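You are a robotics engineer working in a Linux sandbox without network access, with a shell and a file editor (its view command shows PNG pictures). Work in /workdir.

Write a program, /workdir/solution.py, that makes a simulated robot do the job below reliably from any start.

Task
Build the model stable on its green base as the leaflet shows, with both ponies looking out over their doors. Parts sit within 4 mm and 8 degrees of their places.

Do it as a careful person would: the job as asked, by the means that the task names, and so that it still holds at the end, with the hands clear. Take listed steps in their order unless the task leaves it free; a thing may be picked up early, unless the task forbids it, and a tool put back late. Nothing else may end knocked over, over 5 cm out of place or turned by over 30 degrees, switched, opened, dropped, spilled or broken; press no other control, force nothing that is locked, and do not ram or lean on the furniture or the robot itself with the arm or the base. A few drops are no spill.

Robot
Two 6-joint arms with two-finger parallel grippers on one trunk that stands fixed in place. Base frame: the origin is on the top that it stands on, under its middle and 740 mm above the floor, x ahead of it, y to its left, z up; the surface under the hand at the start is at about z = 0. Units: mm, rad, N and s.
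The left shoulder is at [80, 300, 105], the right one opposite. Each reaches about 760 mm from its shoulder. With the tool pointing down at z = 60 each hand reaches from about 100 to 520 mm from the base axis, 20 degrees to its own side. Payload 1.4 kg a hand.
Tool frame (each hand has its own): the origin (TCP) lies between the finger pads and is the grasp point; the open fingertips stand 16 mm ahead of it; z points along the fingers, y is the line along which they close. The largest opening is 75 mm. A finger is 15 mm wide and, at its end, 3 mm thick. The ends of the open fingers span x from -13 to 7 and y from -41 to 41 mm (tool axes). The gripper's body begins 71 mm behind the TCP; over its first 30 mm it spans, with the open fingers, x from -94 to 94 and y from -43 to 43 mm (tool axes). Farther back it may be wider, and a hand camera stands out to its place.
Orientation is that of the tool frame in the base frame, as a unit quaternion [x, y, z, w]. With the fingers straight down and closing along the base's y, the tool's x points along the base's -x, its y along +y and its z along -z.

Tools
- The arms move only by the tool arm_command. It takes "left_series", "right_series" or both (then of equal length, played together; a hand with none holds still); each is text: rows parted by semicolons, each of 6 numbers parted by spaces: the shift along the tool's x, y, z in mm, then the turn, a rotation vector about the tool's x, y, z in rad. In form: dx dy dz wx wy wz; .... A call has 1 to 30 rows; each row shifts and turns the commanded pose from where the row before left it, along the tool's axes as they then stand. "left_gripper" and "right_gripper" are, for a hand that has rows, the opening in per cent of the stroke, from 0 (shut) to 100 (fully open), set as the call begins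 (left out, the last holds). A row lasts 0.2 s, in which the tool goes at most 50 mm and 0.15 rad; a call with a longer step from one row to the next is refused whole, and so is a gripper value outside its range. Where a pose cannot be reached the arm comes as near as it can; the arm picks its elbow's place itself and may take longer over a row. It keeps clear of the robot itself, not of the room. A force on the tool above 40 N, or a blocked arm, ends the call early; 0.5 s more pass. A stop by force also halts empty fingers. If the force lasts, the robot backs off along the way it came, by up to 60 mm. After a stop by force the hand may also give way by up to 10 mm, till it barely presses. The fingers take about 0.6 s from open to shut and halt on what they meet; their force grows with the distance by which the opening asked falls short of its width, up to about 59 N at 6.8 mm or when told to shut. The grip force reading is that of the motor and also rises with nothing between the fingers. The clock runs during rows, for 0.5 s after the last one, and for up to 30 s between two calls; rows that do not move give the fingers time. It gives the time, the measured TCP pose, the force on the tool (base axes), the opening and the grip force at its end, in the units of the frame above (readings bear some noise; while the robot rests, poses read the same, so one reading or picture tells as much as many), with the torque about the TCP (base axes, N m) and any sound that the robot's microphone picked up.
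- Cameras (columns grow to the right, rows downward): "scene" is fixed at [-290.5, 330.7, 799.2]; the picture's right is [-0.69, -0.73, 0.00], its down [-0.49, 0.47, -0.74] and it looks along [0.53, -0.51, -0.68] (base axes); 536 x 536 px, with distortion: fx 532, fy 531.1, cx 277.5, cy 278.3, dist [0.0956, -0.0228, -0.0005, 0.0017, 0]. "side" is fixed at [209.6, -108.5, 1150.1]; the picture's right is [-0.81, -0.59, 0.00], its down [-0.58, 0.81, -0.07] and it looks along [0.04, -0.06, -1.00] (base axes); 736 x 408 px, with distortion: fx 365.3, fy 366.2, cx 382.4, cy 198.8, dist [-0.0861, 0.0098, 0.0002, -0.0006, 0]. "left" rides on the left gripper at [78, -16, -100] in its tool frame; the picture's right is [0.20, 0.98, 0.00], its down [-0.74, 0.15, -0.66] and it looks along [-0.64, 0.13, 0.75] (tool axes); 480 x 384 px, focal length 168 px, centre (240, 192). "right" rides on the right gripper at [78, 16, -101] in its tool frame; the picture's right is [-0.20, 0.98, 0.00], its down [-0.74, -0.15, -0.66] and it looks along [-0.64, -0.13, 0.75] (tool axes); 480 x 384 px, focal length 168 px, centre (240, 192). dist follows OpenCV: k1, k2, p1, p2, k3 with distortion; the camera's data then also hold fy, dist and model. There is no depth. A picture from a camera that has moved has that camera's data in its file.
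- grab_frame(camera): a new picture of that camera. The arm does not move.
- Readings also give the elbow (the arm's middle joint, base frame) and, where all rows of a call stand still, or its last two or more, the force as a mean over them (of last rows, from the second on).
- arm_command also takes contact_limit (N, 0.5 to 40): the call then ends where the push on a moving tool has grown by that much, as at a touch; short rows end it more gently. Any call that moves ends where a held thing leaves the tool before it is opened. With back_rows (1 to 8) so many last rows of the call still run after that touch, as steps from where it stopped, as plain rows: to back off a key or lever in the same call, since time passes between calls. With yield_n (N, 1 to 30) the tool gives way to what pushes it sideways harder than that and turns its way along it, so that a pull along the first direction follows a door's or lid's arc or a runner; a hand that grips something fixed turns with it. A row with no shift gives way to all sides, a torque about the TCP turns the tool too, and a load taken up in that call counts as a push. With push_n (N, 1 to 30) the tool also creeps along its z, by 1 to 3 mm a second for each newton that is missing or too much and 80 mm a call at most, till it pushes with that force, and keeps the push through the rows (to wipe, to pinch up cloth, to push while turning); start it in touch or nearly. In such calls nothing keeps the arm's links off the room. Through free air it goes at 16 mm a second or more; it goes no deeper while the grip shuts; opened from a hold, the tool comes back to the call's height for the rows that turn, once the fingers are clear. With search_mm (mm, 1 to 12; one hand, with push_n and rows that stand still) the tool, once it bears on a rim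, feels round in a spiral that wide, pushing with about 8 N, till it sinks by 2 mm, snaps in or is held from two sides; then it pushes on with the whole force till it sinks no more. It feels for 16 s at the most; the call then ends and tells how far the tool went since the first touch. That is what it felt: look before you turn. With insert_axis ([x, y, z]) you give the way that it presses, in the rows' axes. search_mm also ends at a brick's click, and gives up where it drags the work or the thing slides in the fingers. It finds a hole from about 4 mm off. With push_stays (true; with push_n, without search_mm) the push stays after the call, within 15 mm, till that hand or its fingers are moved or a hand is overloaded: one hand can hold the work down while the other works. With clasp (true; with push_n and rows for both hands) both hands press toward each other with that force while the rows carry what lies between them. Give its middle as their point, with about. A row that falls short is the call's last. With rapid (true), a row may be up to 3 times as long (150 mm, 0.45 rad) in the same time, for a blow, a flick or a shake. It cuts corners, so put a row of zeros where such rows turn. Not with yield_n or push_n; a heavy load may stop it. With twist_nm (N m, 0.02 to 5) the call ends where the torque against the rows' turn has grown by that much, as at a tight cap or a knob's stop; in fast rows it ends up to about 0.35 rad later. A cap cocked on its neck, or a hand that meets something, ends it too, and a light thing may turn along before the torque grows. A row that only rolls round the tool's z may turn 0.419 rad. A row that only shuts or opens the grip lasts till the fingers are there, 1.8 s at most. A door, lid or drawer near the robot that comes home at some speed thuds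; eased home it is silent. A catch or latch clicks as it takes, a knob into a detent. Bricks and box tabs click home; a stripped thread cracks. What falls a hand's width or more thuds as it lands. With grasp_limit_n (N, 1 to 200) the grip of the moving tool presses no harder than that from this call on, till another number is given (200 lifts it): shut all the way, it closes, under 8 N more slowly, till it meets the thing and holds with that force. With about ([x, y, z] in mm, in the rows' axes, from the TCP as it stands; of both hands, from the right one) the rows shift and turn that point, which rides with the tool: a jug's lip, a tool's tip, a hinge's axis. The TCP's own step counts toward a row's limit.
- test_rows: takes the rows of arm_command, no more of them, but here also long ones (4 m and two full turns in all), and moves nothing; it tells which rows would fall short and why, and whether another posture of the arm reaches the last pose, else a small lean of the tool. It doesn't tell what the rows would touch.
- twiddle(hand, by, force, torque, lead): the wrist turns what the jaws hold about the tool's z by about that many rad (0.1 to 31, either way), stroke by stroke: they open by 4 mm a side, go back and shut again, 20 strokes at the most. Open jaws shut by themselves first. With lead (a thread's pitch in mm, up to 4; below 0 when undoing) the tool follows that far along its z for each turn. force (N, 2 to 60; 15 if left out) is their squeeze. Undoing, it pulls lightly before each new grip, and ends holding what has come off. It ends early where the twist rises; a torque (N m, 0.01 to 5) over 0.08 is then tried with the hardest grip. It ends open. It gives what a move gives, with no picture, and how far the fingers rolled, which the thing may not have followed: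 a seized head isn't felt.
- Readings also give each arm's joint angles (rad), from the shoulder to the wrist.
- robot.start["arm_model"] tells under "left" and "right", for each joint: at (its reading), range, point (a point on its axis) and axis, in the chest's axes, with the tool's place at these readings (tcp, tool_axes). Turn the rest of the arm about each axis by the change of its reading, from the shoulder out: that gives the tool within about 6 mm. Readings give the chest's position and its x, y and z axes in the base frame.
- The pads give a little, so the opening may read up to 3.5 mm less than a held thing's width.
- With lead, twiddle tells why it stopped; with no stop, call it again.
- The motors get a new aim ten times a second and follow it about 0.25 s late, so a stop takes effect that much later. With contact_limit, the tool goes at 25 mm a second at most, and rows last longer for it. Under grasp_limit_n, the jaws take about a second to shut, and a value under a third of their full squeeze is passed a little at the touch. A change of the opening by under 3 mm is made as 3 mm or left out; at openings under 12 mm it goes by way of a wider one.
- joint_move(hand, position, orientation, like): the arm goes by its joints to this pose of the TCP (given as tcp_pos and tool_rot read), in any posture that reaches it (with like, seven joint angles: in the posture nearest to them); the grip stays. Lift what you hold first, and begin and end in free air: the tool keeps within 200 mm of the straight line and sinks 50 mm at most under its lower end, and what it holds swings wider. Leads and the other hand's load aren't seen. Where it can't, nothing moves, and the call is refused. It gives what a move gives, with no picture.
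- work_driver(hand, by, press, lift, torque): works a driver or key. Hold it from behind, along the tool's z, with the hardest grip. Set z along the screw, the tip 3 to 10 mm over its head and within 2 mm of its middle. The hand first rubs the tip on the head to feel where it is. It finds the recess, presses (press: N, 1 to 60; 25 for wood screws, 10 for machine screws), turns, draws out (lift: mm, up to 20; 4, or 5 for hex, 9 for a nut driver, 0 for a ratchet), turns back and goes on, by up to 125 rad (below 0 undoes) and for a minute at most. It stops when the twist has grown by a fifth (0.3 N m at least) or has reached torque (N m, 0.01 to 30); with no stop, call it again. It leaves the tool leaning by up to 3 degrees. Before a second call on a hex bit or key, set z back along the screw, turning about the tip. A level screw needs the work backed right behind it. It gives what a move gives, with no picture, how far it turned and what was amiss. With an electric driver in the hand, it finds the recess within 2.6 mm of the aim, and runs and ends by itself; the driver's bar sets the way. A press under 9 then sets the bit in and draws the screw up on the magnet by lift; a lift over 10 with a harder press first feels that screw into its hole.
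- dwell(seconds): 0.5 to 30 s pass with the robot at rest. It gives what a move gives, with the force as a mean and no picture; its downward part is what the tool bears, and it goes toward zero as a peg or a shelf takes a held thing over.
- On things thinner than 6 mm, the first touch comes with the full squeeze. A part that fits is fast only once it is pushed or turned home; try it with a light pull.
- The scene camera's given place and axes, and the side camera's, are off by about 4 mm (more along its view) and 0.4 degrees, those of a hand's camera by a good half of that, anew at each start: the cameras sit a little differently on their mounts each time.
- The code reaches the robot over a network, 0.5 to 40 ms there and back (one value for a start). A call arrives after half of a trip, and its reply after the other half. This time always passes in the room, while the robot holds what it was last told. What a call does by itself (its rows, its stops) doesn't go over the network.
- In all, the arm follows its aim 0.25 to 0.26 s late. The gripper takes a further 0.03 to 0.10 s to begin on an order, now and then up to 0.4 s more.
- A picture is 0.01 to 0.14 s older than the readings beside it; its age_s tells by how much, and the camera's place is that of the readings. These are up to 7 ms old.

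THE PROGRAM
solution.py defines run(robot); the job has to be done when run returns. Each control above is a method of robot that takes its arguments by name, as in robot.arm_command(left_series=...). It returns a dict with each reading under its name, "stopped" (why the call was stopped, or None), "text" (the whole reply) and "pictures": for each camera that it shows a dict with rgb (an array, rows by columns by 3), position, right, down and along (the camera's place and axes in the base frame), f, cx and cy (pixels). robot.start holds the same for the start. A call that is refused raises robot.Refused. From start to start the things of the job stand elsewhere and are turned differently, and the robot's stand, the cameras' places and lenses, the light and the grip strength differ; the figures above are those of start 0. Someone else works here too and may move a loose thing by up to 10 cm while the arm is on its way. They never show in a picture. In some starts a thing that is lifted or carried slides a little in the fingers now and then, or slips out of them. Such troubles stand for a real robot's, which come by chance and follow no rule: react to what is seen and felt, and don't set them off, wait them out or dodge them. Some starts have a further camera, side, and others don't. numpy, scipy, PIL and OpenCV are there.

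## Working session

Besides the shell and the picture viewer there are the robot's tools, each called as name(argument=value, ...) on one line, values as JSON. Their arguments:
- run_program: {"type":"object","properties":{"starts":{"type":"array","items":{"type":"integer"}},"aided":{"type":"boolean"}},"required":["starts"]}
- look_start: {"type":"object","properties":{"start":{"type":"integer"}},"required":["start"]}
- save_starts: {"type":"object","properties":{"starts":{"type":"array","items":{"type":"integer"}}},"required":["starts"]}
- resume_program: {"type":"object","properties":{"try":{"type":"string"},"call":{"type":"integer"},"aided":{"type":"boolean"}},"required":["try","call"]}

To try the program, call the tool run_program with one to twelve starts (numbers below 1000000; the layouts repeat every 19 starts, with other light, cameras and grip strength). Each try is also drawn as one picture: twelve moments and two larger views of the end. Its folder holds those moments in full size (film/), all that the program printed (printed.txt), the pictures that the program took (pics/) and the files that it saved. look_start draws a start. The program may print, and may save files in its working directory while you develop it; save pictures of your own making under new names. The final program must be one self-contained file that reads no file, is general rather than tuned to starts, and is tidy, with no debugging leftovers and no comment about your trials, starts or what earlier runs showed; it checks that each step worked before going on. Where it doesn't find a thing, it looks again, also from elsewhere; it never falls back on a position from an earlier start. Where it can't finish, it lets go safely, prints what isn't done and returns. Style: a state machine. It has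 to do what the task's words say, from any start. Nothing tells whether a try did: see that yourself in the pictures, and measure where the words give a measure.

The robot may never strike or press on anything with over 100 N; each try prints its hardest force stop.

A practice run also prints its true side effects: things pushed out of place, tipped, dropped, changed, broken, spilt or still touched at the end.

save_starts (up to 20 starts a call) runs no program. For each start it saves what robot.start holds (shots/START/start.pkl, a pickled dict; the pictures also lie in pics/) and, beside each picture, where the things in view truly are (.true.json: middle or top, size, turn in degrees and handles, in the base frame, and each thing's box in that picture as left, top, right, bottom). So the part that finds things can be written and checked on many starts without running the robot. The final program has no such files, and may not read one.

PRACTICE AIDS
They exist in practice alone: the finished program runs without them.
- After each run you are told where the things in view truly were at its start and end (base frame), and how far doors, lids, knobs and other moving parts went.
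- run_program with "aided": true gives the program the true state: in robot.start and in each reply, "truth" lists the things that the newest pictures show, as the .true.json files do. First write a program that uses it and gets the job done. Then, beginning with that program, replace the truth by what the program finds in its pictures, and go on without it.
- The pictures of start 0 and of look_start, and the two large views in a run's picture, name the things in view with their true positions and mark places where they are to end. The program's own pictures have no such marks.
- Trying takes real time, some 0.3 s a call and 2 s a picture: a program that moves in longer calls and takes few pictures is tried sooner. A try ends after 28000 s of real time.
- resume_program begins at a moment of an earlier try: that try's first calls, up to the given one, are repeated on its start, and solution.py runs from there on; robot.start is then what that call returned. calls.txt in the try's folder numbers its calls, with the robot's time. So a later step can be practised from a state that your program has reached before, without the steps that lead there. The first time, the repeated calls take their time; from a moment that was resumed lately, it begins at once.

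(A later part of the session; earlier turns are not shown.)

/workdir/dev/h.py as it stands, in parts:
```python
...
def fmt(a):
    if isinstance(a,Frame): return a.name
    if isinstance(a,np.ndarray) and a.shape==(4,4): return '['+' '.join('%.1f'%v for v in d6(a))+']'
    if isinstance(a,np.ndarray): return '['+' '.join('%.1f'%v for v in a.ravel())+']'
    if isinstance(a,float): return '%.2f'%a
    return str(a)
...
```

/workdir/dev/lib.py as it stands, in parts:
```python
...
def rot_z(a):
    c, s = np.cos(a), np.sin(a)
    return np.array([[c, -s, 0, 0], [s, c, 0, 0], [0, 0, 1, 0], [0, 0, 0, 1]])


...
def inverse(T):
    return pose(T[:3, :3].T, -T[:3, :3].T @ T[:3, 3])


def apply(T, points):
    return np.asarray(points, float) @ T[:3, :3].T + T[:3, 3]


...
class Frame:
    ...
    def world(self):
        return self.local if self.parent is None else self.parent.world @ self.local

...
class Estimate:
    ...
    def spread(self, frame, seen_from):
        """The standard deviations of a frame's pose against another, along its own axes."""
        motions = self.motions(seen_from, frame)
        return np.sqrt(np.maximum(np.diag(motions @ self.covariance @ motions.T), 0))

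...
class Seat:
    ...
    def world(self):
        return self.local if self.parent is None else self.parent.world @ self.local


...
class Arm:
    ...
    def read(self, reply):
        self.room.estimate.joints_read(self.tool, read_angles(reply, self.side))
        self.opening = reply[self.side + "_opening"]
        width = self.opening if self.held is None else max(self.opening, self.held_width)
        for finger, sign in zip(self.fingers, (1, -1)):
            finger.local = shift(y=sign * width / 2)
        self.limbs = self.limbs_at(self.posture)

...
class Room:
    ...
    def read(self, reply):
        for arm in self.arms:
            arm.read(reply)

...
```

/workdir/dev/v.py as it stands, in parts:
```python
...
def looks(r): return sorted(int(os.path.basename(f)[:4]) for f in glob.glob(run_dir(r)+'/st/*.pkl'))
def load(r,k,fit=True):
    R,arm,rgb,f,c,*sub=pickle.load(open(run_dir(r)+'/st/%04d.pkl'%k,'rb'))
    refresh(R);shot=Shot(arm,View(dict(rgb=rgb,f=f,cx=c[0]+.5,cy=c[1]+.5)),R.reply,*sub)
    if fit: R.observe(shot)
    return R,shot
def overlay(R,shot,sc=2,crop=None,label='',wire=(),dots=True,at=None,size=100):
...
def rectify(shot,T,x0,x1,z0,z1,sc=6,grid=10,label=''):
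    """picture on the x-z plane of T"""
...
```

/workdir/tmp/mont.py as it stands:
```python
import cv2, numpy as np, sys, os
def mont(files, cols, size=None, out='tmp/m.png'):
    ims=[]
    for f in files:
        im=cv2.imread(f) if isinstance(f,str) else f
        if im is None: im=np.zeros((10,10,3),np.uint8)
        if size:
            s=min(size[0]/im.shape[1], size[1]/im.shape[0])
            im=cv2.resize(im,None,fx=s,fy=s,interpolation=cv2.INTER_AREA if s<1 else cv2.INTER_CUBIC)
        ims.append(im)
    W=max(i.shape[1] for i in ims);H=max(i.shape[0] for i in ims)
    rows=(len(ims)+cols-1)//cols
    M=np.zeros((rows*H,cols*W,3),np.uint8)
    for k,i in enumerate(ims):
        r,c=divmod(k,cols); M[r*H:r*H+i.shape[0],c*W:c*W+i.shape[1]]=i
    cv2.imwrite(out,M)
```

```bash
cd /workdir; cat tmp/ins2.py; python tmp/ins2.py vane all 029 030 031 | cut -c1-260 | head -70
```

```text
import sys,glob,re,collections
kinds=sys.argv[1].split(',');every=sys.argv[2]=='all';n=collections.Counter()
for r in sys.argv[3:]:
  for d in sorted(glob.glob('/workdir/runs/%s*'%r)):
    on=False;cur=[]
    for l in open(d+'/log.txt'):
        w=l.split()
        if len(w)<2: continue
        if w[1]=='=====': on=w[2] in kinds;name=w[2]+('' if 'True' in w else '*')
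        if not on or (d.endswith('191') and int(w[0])>950): continue
        if w[1] in('hover','dip','push','righted','lower','level'):
            v=list(map(float,re.findall(r'-?\d+\.\d',l)))
            if w[1]=='hover': cur=[(w[1],v,int(w[0]))]
            else: cur.append((w[1],v,int(w[0])))
        if w[1] in('RETRY','left') and cur:
            n[name,w[1]]+=1
            if every or w[1]=='RETRY': print(d[-3:],cur[0][2],name,' '.join('%s(%.0f %.0f %.1f %.0f)'%(c[0][0],*c[1][:4]) for c in cur),cur[-1][1][4:6],w[1])
            cur=[]
print(dict(n))
114 720 vane h(1 3 4.6 2) d(1 3 1.3 3) p(-1 1 0.5 1) [16.4, 15.4] RETRY
114 728 vane h(1 1 5.8 1) d(1 2 0.7 2) p(-0 -0 -0.2 -1) r(-0 -0 -10.4 -0) l(1 -0 -14.6 -0) [0.2, -0.0] left
116 864 vane h(4 4 6.3 3) d(3 3 -0.5 2) p(-4 -4 -1.7 -4) [15.2, -14.7] RETRY
116 874 vane h(2 2 5.2 1) d(2 2 -2.2 1) p(-0 -1 -2.2 -1) r(-2 -1 -12.8 -1) l(1 0 -13.8 0) [-0.3, 0.0] left
118 733 vane h(2 1 5.8 -1) d(2 1 0.8 -1) p(0 0 -2.9 -0) r(-1 -0 -8.4 0) l(-1 1 -15.8 -1) [-0.2, 0.1] left
193 947 vane h(2 2 5.8 -2) d(2 3 0.5 -2) p(-1 1 -0.3 -1) r(-0 -0 -12.6 0) l(0 0 -15.7 -0) [-0.0, -0.2] left
196 878 vane h(1 3 6.6 3) d(2 1 -1.1 1) p(0 1 -1.9 1) r(-4 0 -10.9 0) l(-3 1 -12.5 1) [0.3, 0.6] left
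197 776 vane h(1 4 5.2 3) d(2 4 0.8 4) p(-2 1 0.7 0) [16.8, 15.7] RETRY
197 784 vane h(3 1 3.0 0) d(2 2 0.3 2) p(-3 -0 -1.1 -0) r(-2 -0 -10.5 -0) l(-1 0 -16.3 0) [0.0, 0.2] left
199 769 vane h(3 1 3.0 1) d(3 3 -0.8 2) p(-0 2 -1.2 2) r(-1 -0 -13.0 -0) l(1 0 -14.7 0) [-0.1, -0.3] left
210 935 vane h(1 2 4.4 2) d(-0 2 1.9 2) p(-2 1 1.1 1) [16.9, -15.0] RETRY
210 945 vane h(2 2 5.1 2) d(2 4 2.0 4) p(-1 0 -2.9 0) r(-2 -0 -10.1 -0) l(-0 1 -14.8 1) [0.1, 0.1] left
214 1042 vane h(1 1 5.9 1) d(2 1 -0.1 1) p(-2 1 -3.9 1) r(-1 -0 -12.5 -0) l(0 -0 -14.2 -0) [0.3, -0.2] left
217 753 vane h(2 3 7.3 3) d(1 3 1.0 3) p(-1 2 0.6 2) [16.5, 15.6] RETRY
217 761 vane h(3 2 5.9 2) d(2 3 1.1 3) p(-3 2 0.4 2) r(-10 2 1.8 2) [1.5, -3.1] RETRY
217 773 vane h(2 2 7.1 2) d(2 3 1.3 3) p(-2 -1 0.6 -2) [16.0, 15.3] RETRY
217 783 vane h(1 2 5.8 2) d(3 2 1.3 2) p(-4 1 -0.4 1) [16.4, 15.1] RETRY
217 791 vane h(4 1 3.0 1) d(3 1 -3.3 0) p(3 0 -3.4 0) r(-4 -1 -8.0 -1) l(-2 -1 -8.1 -1) l(-2 0 -9.0 0) l(-2 0 -10.1 0) [0.7, -0.9] left
219 844 vane h(2 2 3.6 -2) d(4 2 1.2 -2) p(-2 1 -0.2 -0) r(-1 -1 -10.8 1) l(-0 -0 -12.6 0) [-0.5, -0.9] left
220 939 vane h(2 3 7.0 2) d(3 3 2.2 2) p(1 3 1.8 2) [17.1, -15.5] RETRY
220 949 vane h(2 4 5.2 3) d(2 3 1.8 3) p(-1 3 0.8 3) [17.0, -15.6] RETRY
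220 963 vane h(4 4 5.4 3) d(2 3 1.2 3) p(0 2 1.1 2) [16.8, -15.4] RETRY
220 973 vane h(3 2 6.1 2) d(3 2 1.1 2) p(2 2 1.0 2) [16.8, -15.6] RETRY
220 981 vane h(2 2 5.7 2) d(3 3 1.0 3) p(2 3 0.8 3) [17.0, -15.9] RETRY
220 991 vane h(3 2 3.5 2) d(3 3 0.9 3) p(0 3 0.7 3) [16.7, -15.8] RETRY
220 1005 vane h(2 2 4.8 2) d(5 2 4.3 2) p(4 2 4.3 2) [17.2, 17.5] RETRY
220 1013 vane h(2 4 4.9 4) d(4 5 5.0 4) p(5 5 5.0 4) [18.0, 17.1] RETRY
220 1021 vane h(2 3 5.1 3) d(3 4 5.3 3) p(4 5 5.3 4) [17.5, 17.3] RETRY
220 1029 vane h(1 3 5.3 3) d(4 4 5.4 4) p(2 4 5.3 4) [17.9, 16.9] RETRY
220 1037 vane h(3 4 5.3 3) d(5 4 5.5 4) p(3 4 5.5 4) [17.8, 17.2] RETRY
220 1045 vane h(3 3 5.5 3) d(6 4 5.7 4) p(4 4 5.7 3) [17.8, 17.5] RETRY
220 1064 vane h(2 2 2.8 2) d(1 3 0.7 3) p(-4 -3 2.6 -3) [15.3, -14.9] RETRY
220 1076 vane h(3 2 5.5 2) d(1 3 0.7 3) p(-6 -6 2.3 -7) [14.4, -14.4] RETRY
220 1086 vane h(4 3 5.4 3) d(3 4 0.5 4) p(-7 -7 2.1 -7) [14.5, -14.2] RETRY
220 1094 vane h(3 0 4.0 0) d(0 2 0.6 1) p(-2 -2 0.3 -2) r(-4 -1 -6.5 -1) l(-3 -0 -10.6 -0) [-0.6, 0.8] left
220 1126 vane h(3 3 5.7 2) d(3 2 0.9 2) p(2 2 0.4 2) r(-2 -0 -8.3 -0) l(-2 -0 -8.7 -0) l(-1 0 -9.3 0) l(-1 0 -10.1 0) [0.7, 0.8] left
221 786 vane h(4 2 5.1 1) d(2 2 -0.3 2) p(0 1 -4.7 1) r(0 -0 -8.1 -0) l(1 -0 -14.6 -0) [-0.1, 0.1] left
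{('vane', 'RETRY'): 23, ('vane', 'left'): 14}
```

```bash
cd /workdir; cat > tmp/t.py <<'E'
from v import *
r='031_start220';ims=[]
for k in (939,941,985,1013,1015,1126,1128,1130,1132,1140,1144,1094):
    R,s=load(r,k);t=R.vane
    ims.append(overlay(R,s,5,at=apply(t.world,(0,0,14)),size=(60,66),label=k))
mont(ims,4)
E
./r tmp/t.py; sed -n '/^def vane_shape/,/^def /p;/^def roof_shape/,/^def /p' src/20_shapes.py
```

```text
def roof_shape():
    shape, half, wide, eave, ridge, slab = Shape(), 130.0, 78.0, 10.5, 47.0, 2.6
    for sign in (1, -1):
        slope, along = np.array([0, -wide * sign, eave - ridge]), (2 * half * sign, 0, 0)
        shape.patch((-half * sign, 0, ridge), slope, along, "slate")
        shape.patch((-half * sign, -wide * sign, eave), -slab * UP, along, "slate")
        shape.patch((half * sign, 0, ridge), slope, -slab * UP, "slate")
        shape.patch((half * sign, 0, ridge), -slab * UP, slope * [1, -1, 1], "slate")
        shape.polygon([(126.7 * sign, -76 * sign, 8), (126.7 * sign, 76 * sign, 8), (126.7 * sign, 0, 44)], "red")
        shape.solid((-half, -86, -10), (half, 0, 0),
                    rot_z(np.pi * (sign < 0)) @ shift(z=ridge) @ rot_x(np.arctan2(ridge - eave, wide)))
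    shape.box((-127, -72, 0), (127, 72, 8), "white")
    return shape.box((-CUPOLA_HALF, -CUPOLA_HALF, 38), (CUPOLA_HALF, CUPOLA_HALF, CUPOLA_TOP), "white", "white top",
                     [(0, 0, 7, 7, 14, "groove", "groove")]).done("slate")


def trough_shape():
def vane_shape():
    """A round stem under an arrow that points along x, with a horse on it."""
    ring = np.array([(np.cos(a), np.sin(a)) for a in np.arange(12) * np.pi / 6])
    shape = Shape().hull([(x, y, z) for x, y in 3 * ring for z in (0, 44.5)], "gold")
    shape.hull([(x, y, 46 + z) for y, z in 1.7 * ring[::2] for x in (-18, 15.5)], "gold")
    shape.hull([(15.5, y, 46 + z) for y, z in 4.5 * ring[::2]] + [(23, 0, 46)], "gold")
    shape.box((-15, -3, 49), (9, 3, 67), "unknown", solid=False).box((4, -1.5, 67), (16, 1.5, 75), "unknown", solid=False)
    return shape.solid((-3, -3, 0), (3, 3, 44)).solid((-18, -3, 44), (16, 3, 75)).solid((15, -4, 42), (23, 4, 50)).done("gold")


# Cuts through a finger: z, x of the camera's side, x of the back, y of the inner face and of the outer.
FINGER = np.array([(16, 4.8, -4.3, 0, 3), (3, 5.4, -17.5, 0, 5), (-11.5, 5.4, -29.5, 0.7, 7.5),
                   (-44.8, 5.7, -60.4, 2.9, 21.3), (-52.3, 5.7, -74, 2.9, 24.3)])


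def finger_shape(sign):
```

View /workdir/tmp/m.png

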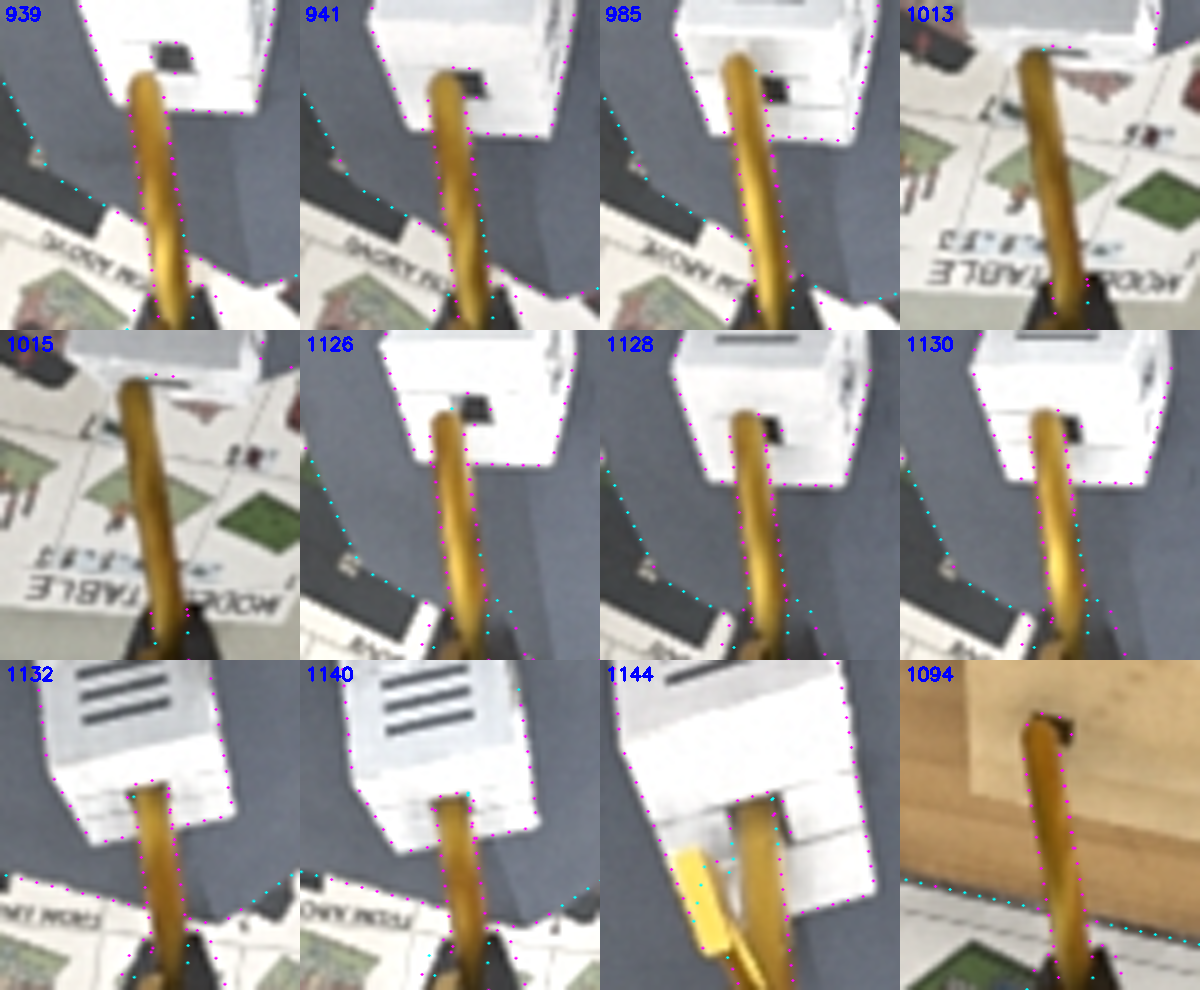

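```bash
cd /workdir; sed -n '/^class Estimate/,$p' src/30_vision.py
```

```text
class Estimate:
    """A Kalman filter over all frames, fed with the edges that pictures show."""
    PIXEL_NOISE = 0.8

    def __init__(self):
        self.frames, self.covariance = [], np.zeros((0, 0))
        self.random = np.random.default_rng(0)

    def add(self, frame, spread):
        start = len(self.covariance)
        frame.slot = slice(start, start + frame.size)
        self.frames.append(frame)
        self.covariance = np.pad(self.covariance, (0, frame.size))
        self.loosen(frame, spread)
        return frame

    def loosen(self, frame, spread, own_axes=True):
        self.widen(frame, frame.root(spread) if own_axes else np.diag(spread))

    def widen(self, frame, root):
        self.covariance[frame.slot, frame.slot] += root @ root.T

    def put(self, frame, parent, local, spread, own_axes=True):
        """Forgets what was known of a frame and gives it a new parent and pose."""
        frame.parent, frame.local = parent, local
        self.covariance[frame.slot], self.covariance[:, frame.slot] = 0, 0
        self.loosen(frame, spread, own_axes)

    def remember(self):
        return self.covariance.copy(), [{**vars(frame)} for frame in self.frames]

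    def recall(self, memory):
        self.covariance = memory[0].copy()
        for frame, state in zip(self.frames, memory[1]):
            vars(frame).update(state)

    def joints_read(self, tool, angles):
        """The play of a joint is drawn anew as far as the arm has moved."""
        moved = abs(angles - tool.angles)
        kept = np.where(moved > 5e-4, 0.8, 0.98) * np.exp(-norm(moved) / 0.3)
        play = slice(tool.slot.stop - 6, tool.slot.stop)
        self.covariance[play] *= kept[:, None]
        self.covariance[:, play] *= kept
        self.covariance[play, play] += np.diag(tool.PLAY ** 2 * (1 - kept ** 2))
        tool.errors = tool.errors * np.r_[np.ones(tool.size - 6), kept]
        tool.set_angles(angles)

    def motions(self, frame, seen_from):
        """The twist of a frame in the frame seen_from, for each of the filter's states."""
        result = np.zeros((6, len(self.covariance)))
        for sign, chain in ((1, frame.chain()), (-1, seen_from.chain())):
            for link in chain:
                result[:, link.slot] += sign * link.motions()
        return adjoint(inverse(seen_from.world)) @ result

    def spread(self, frame, seen_from):
        """The standard deviations of a frame's pose against another, along its own axes."""
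        motions = self.motions(seen_from, frame)
        return np.sqrt(np.maximum(np.diag(motions @ self.covariance @ motions.T), 0))

    def correct(self, change):
        for frame in self.frames:
            if change[frame.slot].any():
                frame.correct(change[frame.slot])

    def observe(self, view, camera, things, others):
        """Fits the things to a picture; others only hide them. Tells how much of each thing's outline was found."""
        values, vectors = np.linalg.eigh(self.covariance)
        root = vectors[:, values > 1e-12] * np.sqrt(values[values > 1e-12])
        state, information = np.zeros(root.shape[1]), np.eye(root.shape[1])
        for turn in range(3):
            edges = self.expected_edges(view, camera, things, others)
            if len(edges.item) < 5:
                break
            effect = self.effect(edges, camera, things) @ root
            reach = np.clip(np.ceil(3 * np.percentile(norm(effect, axis=1), 80)), 3, 24) if turn == 0 else 5 - turn
            edges.scan(reach + 2)
            step = self.search(edges, effect) if turn == 0 else np.zeros(len(state))
            step, information = self.refine(edges, effect, state, step, (4.0, 2.5, 2.0)[turn])
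            self.correct(root @ step)
            state += step
        self.covariance = root @ np.linalg.solve(information, root.T)
        return self.support(view, camera, things, others)

    @staticmethod
    def expected_edges(view, camera, things, others):
        back = inverse(camera.world)
        render = Render(view, [(thing.shape, back @ thing.world) for thing in things + others])
        return render.edges(list(range(len(things))))

    def effect(self, edges, camera, things):
        """How far each edge point moves in the picture for each of the filter's states."""
        slopes, effect = edges.slopes(), np.zeros((len(edges.item), len(self.covariance)))
        for k in np.unique(edges.item):
            effect[edges.item == k] = slopes[edges.item == k] @ self.motions(things[k], camera)
        return effect

    def search(self, edges, effect):
        """Tries many likely states at once and narrows in on the one that meets the most edges."""
        values, vectors = np.linalg.eigh(effect.T @ effect)
        vectors = vectors[:, values > 100][:, -14:]
        shifts = (effect @ vectors / edges.STEP).astype(np.float32)
        gain = np.clip(edges.strength, 0, 0.8).astype(np.float32)
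        rows, middle = np.arange(len(gain)) * gain.shape[1], gain.shape[1] // 2
        best = np.zeros((1, vectors.shape[1]))
        for width in (1.2, 0.6, 0.4, 0.25, 0.15, 0.1, 0.05):
            moved = self.random.normal(size=(400, best.shape[1])) * (self.random.random((400, best.shape[1])) < 0.6)
            tries = np.vstack([best, best[self.random.integers(len(best), size=400)] + width * moved])
            blur = 0.5 + 0.3 * width * np.median(norm(shifts, axis=1))
            smooth = cv2.GaussianBlur(gain, (2 * int(2 * blur) + 1, 1), blur).ravel()
            where = np.clip(tries.astype(np.float32) @ shifts.T + (middle + 0.5), 0, 2 * middle).astype(np.int32)
            score = 0.5 * smooth[rows + where].sum(1) - 0.5 * np.sum(tries ** 2, 1)
            best = tries[np.argsort(-score)[:8]]
        return vectors @ best[0]

    def refine(self, edges, effect, state, step, reach):
        """Robust least squares on the edges' offsets."""
        for width in (reach / 2, reach / 4, 0.45):
            offsets, strength = edges.locate(effect @ step, reach)
            for _ in range(2):
                miss = (offsets - effect @ step) / width
                weights = np.clip(4 * strength - 0.6, 0, 1) / (1 + miss ** 2) ** 1.5 / self.PIXEL_NOISE ** 2
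                information = effect.T @ (weights[:, None] * effect) + np.eye(len(state))
                step = np.linalg.solve(information, effect.T @ (weights * offsets) - state)
        return step, information

    def support(self, view, camera, things, others):
        """For each thing, how many edge points should show and how many of them do."""
        edges = self.expected_edges(view, camera, things, others)
        found = np.zeros(len(edges.item), bool)
        if len(found):
            edges.scan(2)
            offsets, strength = edges.locate(np.zeros(len(found)), 1.5)
            found = (abs(offsets) < 1.0) & (strength > 0.25)
        return {thing: (np.sum(edges.item == k), np.sum(found[edges.item == k])) for k, thing in enumerate(things)}
```

```bash
cd /workdir; sed -n '1,/^class Estimate/p' src/30_vision.py; sed -n '/^class Shape/,/^BASE_TOP/p' src/20_shapes.py
```

```text
# ---------------------------------------------------------------- pictures

class View:
    """One picture with its lens."""

    def __init__(self, picture):
        self.rgb = picture["rgb"].astype(np.float32)
        self.focal = picture["f"]
        self.centre = np.array([picture["cx"], picture["cy"]]) - 0.5
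        self.size = np.array(self.rgb.shape[1::-1])

    def project(self, points):
        return points[..., :2] / points[..., 2:] * self.focal + self.centre

    def rays(self, pixels):
        return np.concatenate([(pixels - self.centre) / self.focal, np.ones(pixels.shape[:-1] + (1,))], -1)

    def inside(self, pixels, border=3):
        return np.all((pixels > border) & (pixels < self.size - 1 - border), -1)

    def colours(self, pixels):
        grid = pixels.reshape(len(pixels), -1, 2).astype(np.float32)
        found = cv2.remap(self.rgb, grid, None, cv2.INTER_LINEAR, borderMode=cv2.BORDER_REPLICATE)
        return found.reshape(pixels.shape[:-1] + (3,))


def tone(rgb):
    """A colour as two chroma values and a log brightness, so that shade and exposure matter little."""
    red, green, blue = np.moveaxis(rgb + 8, -1, 0)
    total = red + green + blue
    return np.stack([4 * (red - blue) / total, 4 * (2 * green - red - blue) / total, 0.8 * np.log(total)], -1)


TONES = tone(np.array(list(PAINTS.values()), float))


class Render:
    """What a view would show of some shapes, each given with its pose in the camera's frame."""
    NEAR = 20.0

    def __init__(self, view, items):
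        self.view, self.items, self.parts = view, items, []
        for index, (shape, T) in enumerate(items):
            faces = shape.faces @ T[:3, :3].T
            faces[:, 0] += T[:3, 3]
            corners = apply(T, shape.corners)
            front = np.linalg.det(faces) < -1e-3
            if corners[:, 2].max() < self.NEAR or not front.any():
                continue
            outline = view.project(corners) if corners[:, 2].min() > 1 else np.array([[-1e9, -1e9], [1e9, 1e9]])
            planes = np.linalg.inv(faces[front].transpose(0, 2, 1)).astype(np.float32)
            self.parts.append((index, outline.min(0), outline.max(0), planes, shape.three[front], shape.paints[front]))

    def cast(self, pixels):
        """The item, paint and plane (as n with n . p = 1) that is seen at each pixel; item -1 is none."""
        rays = self.view.rays(pixels).astype(np.float32)
        nearness, planes = np.zeros(len(rays)), np.zeros((len(rays), 3))
        items, paints = np.full(len(rays), -1), np.full(len(rays), PAINT["unknown"])
        for index, low, high, faces, three, paint in self.parts:
            chosen = np.nonzero(np.all((pixels >= low) & (pixels <= high), 1))[0]
            w, a, b = (rays[chosen] @ faces[:, k].T for k in range(3))
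            w[(a < 0) | (b < 0) | (a + b * three > w) | (b > w)] = 0
            face, w = w.argmax(1), w.max(1)
            nearer = w > nearness[chosen]
            chosen, face = chosen[nearer], face[nearer]
            nearness[chosen], planes[chosen] = w[nearer], faces[face, 0]
            items[chosen], paints[chosen] = index, paint[face]
        return items, paints, planes

    def edge_points(self, wanted, spacing):
        """Evenly spaced points on the edges of these items: place, normal in the picture, item."""
        ends = np.concatenate([apply(self.items[k][1], self.items[k][0].edges) for k in wanted])
        item = np.repeat(wanted, [len(self.items[k][0].edges) for k in wanted])
        keep = ends[:, :, 2].max(1) > self.NEAR + 1
        ends, item = ends[keep], item[keep]
        way = ends[:, 1] - ends[:, 0]
        cut = np.maximum(self.NEAR - ends[:, :, 2], 0) / np.maximum(abs(way[:, 2:]), 1e-9)
        a, b = ends[:, 0] + cut[:, :1] * way, ends[:, 1] - cut[:, 1:] * way
        along = self.view.project(b) - self.view.project(a)
        length = norm(along, axis=1)
        count = np.where(length > 2.5, np.clip((length - 2) // spacing, 1, 300), 0).astype(int)
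        edge = np.repeat(np.arange(len(a)), count)
        rank = np.arange(len(edge)) - np.repeat(np.cumsum(count) - count, count)
        a, b, length = a[edge], b[edge], length[edge]
        part = (1 + (length - 2) * (rank + 0.5) / count[edge]) / length
        part = part * a[:, 2] / (part * a[:, 2] + (1 - part) * b[:, 2])
        normals = along[edge][:, ::-1] * [-1, 1] / length[:, None]
        return a + part[:, None] * (b - a), normals, item[edge]

    def edges(self, wanted, spacing=3.0, any_background=False):
        """The points of these items' edges at which two different paints are seen to meet."""
        found = self.edge_points(wanted, spacing)
        keep = self.view.inside(self.view.project(found[0]))
        points, normals, item = (values[keep] for values in found)
        pixels = self.view.project(points)
        sides = [self.cast(pixels + step * normals) for step in (-0.3, 0.3)]
        depth = np.array([np.sum(planes * points, 1) - 1 for _, _, planes in sides])
        own = np.array([items == item for items, _, _ in sides])
        paints = np.array([paint for _, paint, _ in sides])
        distinct = norm(TONES[paints[1]] - TONES[paints[0]], axis=1) > 0.3
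        keep = (own & (abs(depth) < 2e-4)).any(0) & (depth < 1e-3).all(0)
        if any_background:
            keep &= (distinct | (paints >= ROUGH).any(0)) & ((paints < ROUGH) | ~own).all(0)
        else:
            keep &= distinct & (paints < ROUGH).all(0)
            for step in (-2.5, 2.5):
                keep[keep] = self.cast(pixels[keep] + step * normals[keep])[1] < ROUGH
        return Edges(self.view, *(values[keep] for values in (points, normals, paints.T, item)))


class Edges:
    """Points at which a picture should show an edge, and the search for these edges."""
    STEP = 0.5

    def __init__(self, view, points, normals, paints, item):
        self.view, self.points, self.normals, self.paints, self.item = view, points, normals, paints, item
        self.offsets = self.profiles = self.strength = None

    def slopes(self):
        """How far each point moves along its normal in the picture for a twist in the camera's frame."""
        depth = self.points[:, 2:]
        inward = -np.sum(self.normals * self.points[:, :2], 1, keepdims=True) / depth
        gradient = np.hstack([self.normals, inward]) * self.view.focal / depth
        return np.hstack([gradient, np.cross(self.points, gradient)])

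    def scan(self, reach):
        """Reads the picture across each edge; strength is 1 where the colour changes as much as expected."""
        steps = np.arange(-reach - 2.5, reach + 2.6, self.STEP)
        across = self.view.project(self.points)[:, None] + steps[:, None] * self.normals[:, None]
        sideways = (self.normals[:, ::-1] * [1, -1])[:, None]
        self.profiles = sum(self.view.colours(across + k * sideways) for k in (-1, 0, 1)) / 3
        tones = tone(self.profiles)
        contrast = TONES[self.paints[:, 1]] - TONES[self.paints[:, 0]]
        expected = contrast / np.sum(contrast ** 2, 1, keepdims=True)
        self.strength = np.einsum("nsk,nk->ns", tones[:, 7:-3] - tones[:, 3:-7], expected)
        self.offsets = steps[5:-5]

    def locate(self, expected, reach):
        """The offset and strength of the best edge near each expected offset."""
        away = (self.offsets - expected[:, None]) / reach
        best = (np.minimum(self.strength, 1) + 0.1 * self.strength - 0.3 * away ** 2 - 9 * (abs(away) > 1)).argmax(1)
        rows, middle, around = np.arange(len(best))[:, None], best[:, None] + 5, np.arange(-4, 5)
        light = (self.profiles[rows, middle + np.arange(-5, 6)] / 255) ** 2.2
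        rise = np.einsum("nsk,nk->ns", light[:, 2:] - light[:, :-2], light[:, 8] - light[:, 2])
        rise = np.maximum(rise - 0.5 * rise[:, 2:-2].max(1, keepdims=True), 0) + 1e-9
        return self.offsets[best] + self.STEP * (rise @ around) / rise.sum(1), self.strength[rows[:, 0], best]


def match_outline(view, shape, seen, others, root, random):
    """Seeks a shape near a pose in the camera's frame, even where it has moved far in the picture. The columns of root
    are its likely twists in its own frame. Tells the best twist and how much more of the outline shows after it."""
    tones = tone(view.rgb)

    def shown(edges, own, twists, blur):
        """How well each edge point shows, with the right paints on its sides, after each of these twists."""
        moved = own @ Rotation.from_rotvec(twists[:, 3:]).as_matrix().transpose(0, 2, 1) + twists[:, None, :3]
        pixels = view.project(apply(seen, moved))
        sides = np.array([cv2.remap(tones, (pixels + step * edges.normals).astype(np.float32), None, cv2.INTER_LINEAR,
                                    borderMode=cv2.BORDER_REPLICATE) for step in (-blur, blur)])
        paints = edges.paints.T[:, None]
        miss = np.sum(((sides - TONES[paints]) * (0.7, 0.7, 0.4)) ** 2, -1) * (paints < ROUGH)
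        return np.tanh(norm(sides[1] - sides[0], axis=2) / (0.4 * blur)) / np.prod(1 + miss, 0)

    def climb(best, widths):
        T = seen @ twist(root @ best)
        edges = Render(view, [(shape, T)] + others).edges([0], 1.5, any_background=True)
        if len(edges.item) < 20:
            return best, 0.0
        own, best = apply(inverse(T), edges.points), best[None]
        weights = (0.3 + norm(edges.slopes() @ adjoint(T) @ root, axis=1)) ** 0.7
        for width in widths:
            steps = width * random.normal(size=(400, root.shape[1])) * random.random((400, 1))
            tries = np.vstack([best, best[random.integers(len(best), size=400)] + steps])
            scores = shown(edges, own, tries @ root.T, 0.8 + 0.6 * width) @ weights / weights.sum()
            scores -= 0.002 * np.sum(tries ** 2, 1)
            best = tries[np.argsort(-scores)[:10]]
        return best[0], scores.max()

    best = start = np.zeros(root.shape[1])
    for widths in ((2.5, 1.5, 0.8, 0.4, 0.2), (0.8, 0.4, 0.2, 0.1), (0.1, 0.05)):
        best, score = climb(best, widths)
    return root @ best, score - climb(start, (0.1, 0.05))[1]


# ---------------------------------------------------------------- what is known of the room

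class Frame:
    """A frame whose pose in its parent's is estimated, with a shape if it is a thing."""
    size = 6

    def __init__(self, name, parent, local, shape=None):
        self.name, self.parent, self.local, self.shape = name, parent, local, shape
        self.slot = None

    @property
    def world(self):
        return self.local if self.parent is None else self.parent.world @ self.local

    def chain(self):
        return [self] + ([] if self.parent is None else self.parent.chain())

    def motions(self):
        """Its twist in the base frame for each of its errors, which are twists in its parent's frame."""
        return np.eye(6) if self.parent is None else adjoint(self.parent.world)

    def root(self, spread):
        """The errors that go with standard deviations along its own axes."""
        return adjoint(self.local) * spread

    def correct(self, change):
        self.local = expm(np.block([[skew(change[3:]), change[:3, None]], [np.zeros(4)]])) @ self.local


class Tool(Frame):
    """A hand's true frame. Its joints read wrong by a constant, a sag and some play, and its shoulder is a little off."""
    size = 21
    PLAY = np.array([2.5, 2.0, 2.5, 2.5, 5.0, 3.0]) * 1e-3
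    SPREAD = np.r_[3, 3, 3, 0.008, 0.008, 0.008, 0.045, 0.02, 0.045, np.full(6, 0.005), PLAY]
    # The constant errors turn a hand that points down in mid-reach, but hardly shift its fingertips.
    SHIFTS = np.hstack([np.eye(3), -joint_motions((-338, 0, -20), (0, 0.44, 1.29, 1.42, 0, 0))[:3], np.zeros((3, 12))])

    def __init__(self, side):
        super().__init__(side + " hand", None, np.eye(4))
        self.side, self.errors, self.angles = side, np.zeros(self.size), np.zeros(6)

    @property
    def shoulder(self):
        return SHOULDERS[self.side] + self.SHIFTS @ self.errors

    def gains(self, angles):
        """How the errors add to the joint angles in this posture."""
        motions = joint_motions(self.shoulder, angles)
        weight = apply(forward(self.shoulder, angles), (-40, 0, -110))
        levers = -(motions[2] + motions[3] * weight[1] - motions[4] * weight[0]) / [1, 300, 300, 150, 150, 150]
        return np.hstack([np.zeros((6, 3)), np.eye(6), np.diag(levers), np.eye(6)])

    def true_angles(self, angles):
        return angles + self.gains(angles) @ self.errors

    def read_angles(self, true):
        return true - self.gains(true) @ self.errors

    def set_angles(self, angles):
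        self.angles = angles
        self.local = forward(self.shoulder, self.true_angles(angles))

    def motions(self):
        motions = joint_motions(self.shoulder, self.true_angles(self.angles)) @ self.gains(self.angles)
        motions[:3] += self.SHIFTS
        return motions

    def root(self, spread):
        return np.diag(spread)

    def correct(self, change):
        self.errors = self.errors + change
        self.set_angles(self.angles)


class Estimate:
class Shape:
    """Painted faces (a corner and two sides, turning left when seen from outside), edges, and boxes that fill it."""

    def __init__(self):
        self.faces, self.three, self.paints, self.edges, self.solids = [], [], [], [], []
        self.corners = self.telling = None

    def face(self, corner, u, v, paint, three=False):
        self.faces.append(np.array([corner, u, v], float))
        self.three.append(three)
        self.paints.append(PAINT[paint])

    def outline(self, points):
        self.edges += [np.array([a, b], float) for a, b in zip(points, np.roll(points, -1, 0))]

    def polygon(self, points, paint):
        points = np.array(points, float)
        for b, c in zip(points[1:], points[2:]):
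            self.face(points[0], b - points[0], c - points[0], paint, three=True)
        self.outline(points)

    def patch(self, corner, u, v, paint):
        self.face(corner, u, v, paint)
        self.outline(np.array(corner) + np.array([np.zeros(3), u, np.add(u, v), v]))

    def box(self, low, high, paint, top=None, holes=(), solid=True):
        """A box; each hole in its top is (x, y, length, width, depth, the walls' paint, the floor's)."""
        low, size = np.array(low, float), np.subtract(high, low)
        sides = np.diag(size)
        for k in range(3):
            u, v = sides[(k + 1) % 3], sides[(k + 2) % 3]
            self.patch(low, v, u, paint)
            if k < 2:
                self.patch(low + sides[k], u, v, paint)
        self.pierced_top(low, high, top or paint, holes)
        if solid:
            self.solid(low, high)
        return self

    def pierced_top(self, low, high, paint, holes):
        spans = [(x - dx / 2, x + dx / 2, y - dy / 2, y + dy / 2) for x, y, dx, dy, *_ in holes]
        for y0, y1 in itertools.pairwise(sorted({low[1], high[1], *(y for span in spans for y in span[2:])})):
            cuts = sorted(x for span in spans if span[2] < (y0 + y1) / 2 < span[3] for x in span[:2])
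            for x0, x1 in np.reshape([low[0], *cuts, high[0]], (-1, 2)):
                self.face((x0, y0, high[2]), (x1 - x0, 0, 0), (0, y1 - y0, 0), paint)
        for (x0, x1, y0, y1), (*_, depth, wall, floor) in zip(spans, holes):
            rim = np.array([(x0, y0, high[2]), (x1, y0, high[2]), (x1, y1, high[2]), (x0, y1, high[2])])
            for a, b in zip(rim, np.roll(rim, -1, 0)):
                self.patch(a, b - a, -depth * UP, wall)
            self.face(rim[0] - depth * UP, rim[1] - rim[0], rim[3] - rim[0], floor)

    def hull(self, points, paint):
        """The convex hull of some points."""
        points = np.array(points, float)
        hull = ConvexHull(points)
        for corners, plane in zip(points[hull.simplices], hull.equations):
            outward = np.cross(corners[1] - corners[0], corners[2] - corners[0]) @ plane[:3] > 0
            self.polygon(corners if outward else corners[::-1], paint)
        return self

    def solid(self, low, high, T=np.eye(4)):
        self.solids.append((T @ pose(p=np.add(low, high) / 2), np.subtract(high, low) / 2))
        return self

    def dots(self, count, random):
        """Random points of its telling paints: places, normals as long as the area that each stands for, paints."""
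        normals = np.cross(self.faces[:, 1], self.faces[:, 2]) * (1 - self.three[:, None] / 2)
        areas = norm(normals, axis=1)
        areas *= (normals[:, 2] > -0.9 * areas) & np.isin(self.paints, self.telling)
        face = random.choice(len(areas), count, p=areas / areas.sum())
        parts = random.random((count, 2))
        parts = np.where((self.three[face] * parts.sum(1) > 1)[:, None], 1 - parts, parts)
        places = self.faces[face, 0] + np.einsum("nk,nkj->nj", parts, self.faces[face, 1:])
        return places, normals[face] / areas[face, None] * areas.sum() / count, self.paints[face]

    def done(self, *telling):
        """Ends the description; the telling paints are those by which the shape is sought."""
        self.telling = [PAINT[paint] for paint in telling]
        self.faces, self.paints = np.array(self.faces), np.array(self.paints)
        self.three = np.array(self.three, np.float32)
        unique = {tuple(sorted(map(tuple, np.round(edge, 4)))): edge for edge in self.edges}
        self.edges = np.array(list(unique.values()))
        self.corners = np.array(list(itertools.product(*zip(self.edges.min((0, 1)), self.edges.max((0, 1))))))
        return self


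# The kit. Each part's origin is the middle of its underside; the stable's front is the base's -y.
BASE_TOP, SOCKET_DEPTH, RECESS_DEPTH, RACK_TOP, RACK_FLOOR = 16.0, 11.0, 4.3, 19.5, 5.0
```

```bash
cd /workdir; awk '$1>=993 && $1<=1020' runs/031_start220/log.txt | cut -c1-130; cat > tmp/t.py <<'E'
from v import *
ims=[]
for r,k in [('031_start220',x) for x in (930,933,941,1003,1013,1121)]+[('031_start217',x) for x in (747,753,755)]+[('031_start210',x) for x in (929,935)]+[('031_start221',786)]:
    k=min(looks(r),key=lambda j:abs(j-k))
    R,s=load(r,k);t=R.vane
    print(r,k,fmt(inverse(t.local)[:3,3]),R.estimate.spread(t,s.arm.tool)[:3])
    ims.append(overlay(R,s,3,at=apply(t.world,(0,0,35)),size=(100,130),label=k,wire=[t],dots=False))
mont(ims,4)
E
./r tmp/t.py
```

```text
993 dip [2.7 3.1 0.9 2.7] [16.6 -15.6 -0.2] top 3.2
995 push [0.5 3.1 0.7 2.7] [16.7 -15.8 -0.3] top 3.0
995 RETRY
996 TROUBLE the vane does not go in
996 > recover
999 refit base 0.66 0.66
999 inspect roof 164 132 276 186
999 > place
999 set
999 signs [1.0 -1.0]
1001 refit vane 0.33 0.50
1001 hold [28.2 -0.3 36.7 -167.2 -0.1 65.9] 5 5 126 111
1003 hover [0.6 4.5 4.7 4.2] [16.1 15.8 -0.3] top 7.0
1005 hover [2.3 2.1 4.8 1.8] [15.9 16.1 -0.2] top 7.1
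1007 dip [5.0 2.3 4.3 1.9] [17.2 17.3 0.6] top 6.8
1009 push [4.4 2.3 4.3 1.9] [17.2 17.5 0.6] top 6.8
1009 RETRY
1011 refit vane 0.55 0.45
1011 hold [27.3 -0.2 37.4 -167.8 0.1 64.4] 6 6 122 108
1013 hover [2.3 3.9 4.9 3.6] [16.1 16.3 -0.0] top 7.2
1015 dip [3.7 4.6 5.0 4.1] [17.6 17.2 0.3] top 7.4
1017 push [4.9 4.8 5.0 4.3] [18.0 17.1 1.0] top 7.5
1017 RETRY
1019 refit vane 0.36 0.30
1019 hold [26.8 -0.2 37.7 -168.3 0.2 63.4] 6 4 123 111
031_start220 930 [3.3 0.1 47.3] [1.3 0.3 1. ]
031_start220 933 [3.3 0.1 47.4] [1.3 0.2 1. ]
031_start220 941 [3.5 0.1 47.4] [1.2 0.2 0.8]
031_start220 1003 [4.7 -0.0 46.0] [3.8 0.3 1.4]
031_start220 1013 [4.7 -0.0 46.0] [3.5 0.3 1.2]
031_start220 1121 [3.1 0.1 47.4] [1.3 0.3 1. ]
031_start217 747 [0.8 -0.0 51.1] [2.  0.3 1.7]
031_start217 753 [0.5 0.1 50.8] [1.8 0.3 0.7]
031_start217 755 [0.5 0.1 50.8] [1.8 0.2 0.7]
031_start210 929 [2.5 0.0 48.9] [1.3 0.2 1. ]
031_start210 935 [1.9 -0.1 49.5] [2.5 0.3 1.5]
031_start221 786 [-4.2 -0.0 47.0] [1.3 0.2 1. ]
```

View /workdir/tmp/m.png

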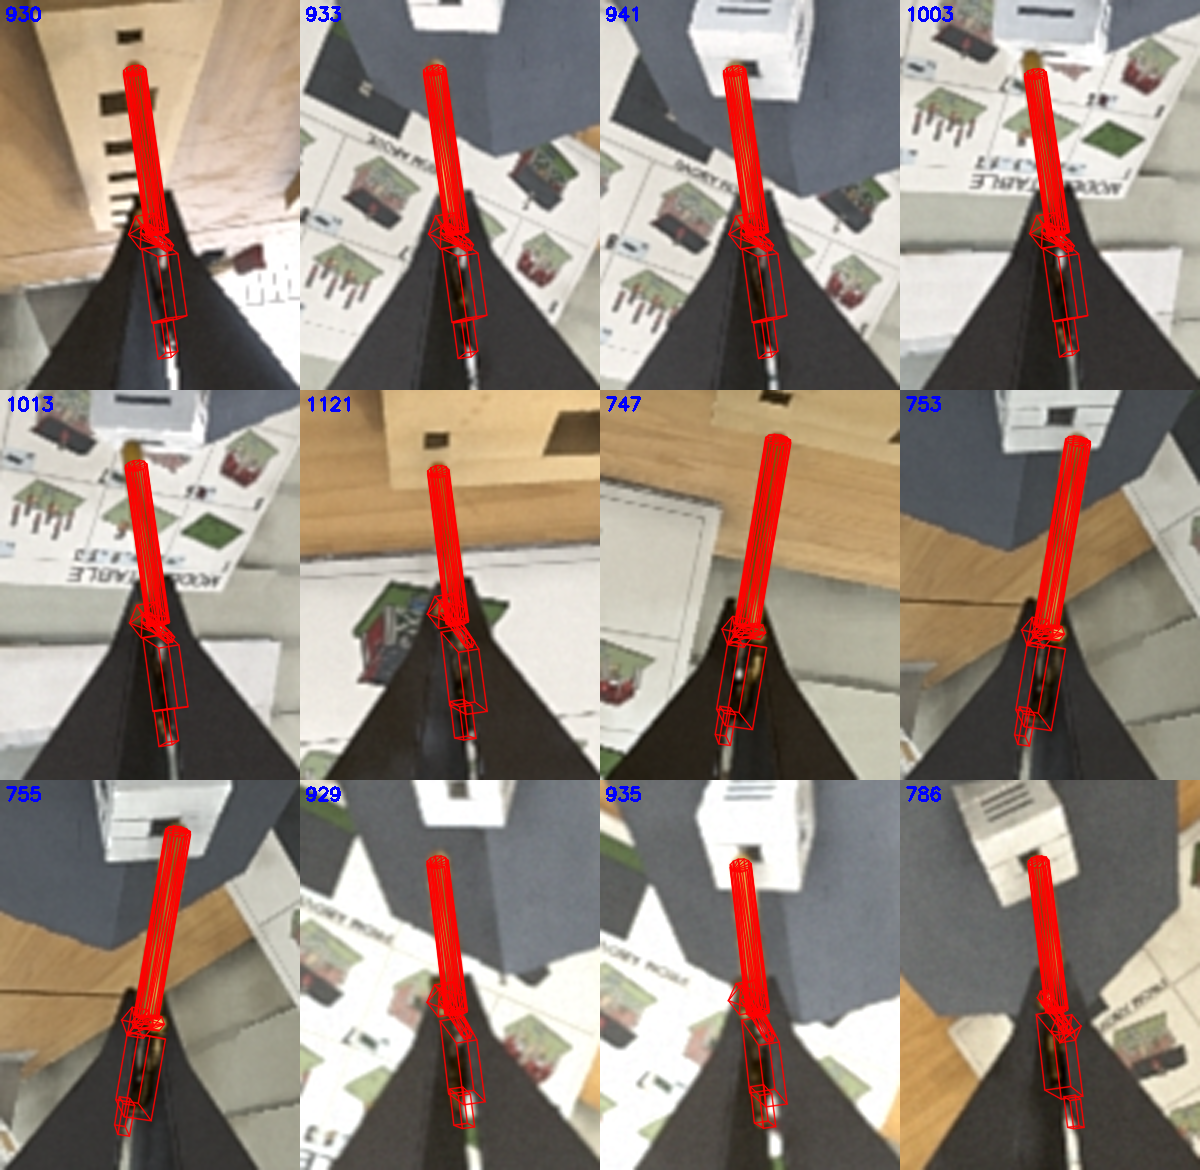

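```bash
cd /workdir; cat > tmp/t.py <<'E'
from v import *
import re
ims=[]
for d in sorted(glob.glob('/workdir/runs/03[01]_start*')+glob.glob('/workdir/runs/029_start*')):
    L=open(d+'/log.txt').read()
    m=re.findall(r'(\d+) in hand vane (\[.*?\])',L)
    if not m: continue
    k=int(m[0][0]);R,s=load(d,k);t=R.vane
    c=apply(inverse(t.world),s.arm.camera.world[:3,3]);a=np.arctan2(c[1],c[0])
    print(d[-3:],k,m[0][1],'TRACK' if '%d TRACK'%k in L else '',fmt(c))
    ims.append(rectify(s,t.world@rot_z(a+np.pi/2),-10,10,-12,14,12,5,d[-3:]))
mont(ims,5)
E
./r tmp/t.py
```

```text
114 713 [-1.2 -0.0 0.1 -0.1 -0.1 0.0]  [-133.1 15.8 66.1]
116 859 [-0.3 0.0 0.2 0.0 0.0 -0.0]  [129.5 14.7 63.6]
118 726 [2.1 -0.1 -1.8 0.3 0.5 -0.4]  [-129.4 16.6 66.0]
193 942 [1.7 -0.1 -0.3 0.2 0.4 -0.1]  [123.7 -14.4 82.8]
196 869 [0.4 -0.0 6.5 -0.1 -1.0 0.1] TRACK [133.1 -16.4 74.5]
197 767 [1.0 0.1 -0.5 -0.1 0.3 0.2]  [-126.2 18.4 64.9]
199 764 [0.1 -0.1 0.2 -0.2 0.2 0.2]  [131.9 -17.2 65.6]
210 926 [0.9 0.0 0.4 -0.1 0.2 0.1]  [124.7 -16.2 84.4]
214 1034 [0.2 0.1 -0.7 -0.2 0.3 0.1]  [-121.1 -16.2 82.5]
217 747 [4.8 0.0 -1.2 -0.1 0.7 0.1] TRACK [-121.5 -16.2 49.3]
219 837 [-1.0 -0.0 -1.0 -0.0 -0.2 0.0]  [-130.0 16.9 64.5]
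220 930 [-0.7 0.1 -0.3 -0.1 0.1 0.1]  [128.6 -18.3 63.7]
221 781 [-1.6 0.0 -0.1 0.0 -0.4 -0.0]  [-127.5 16.8 81.3]
```

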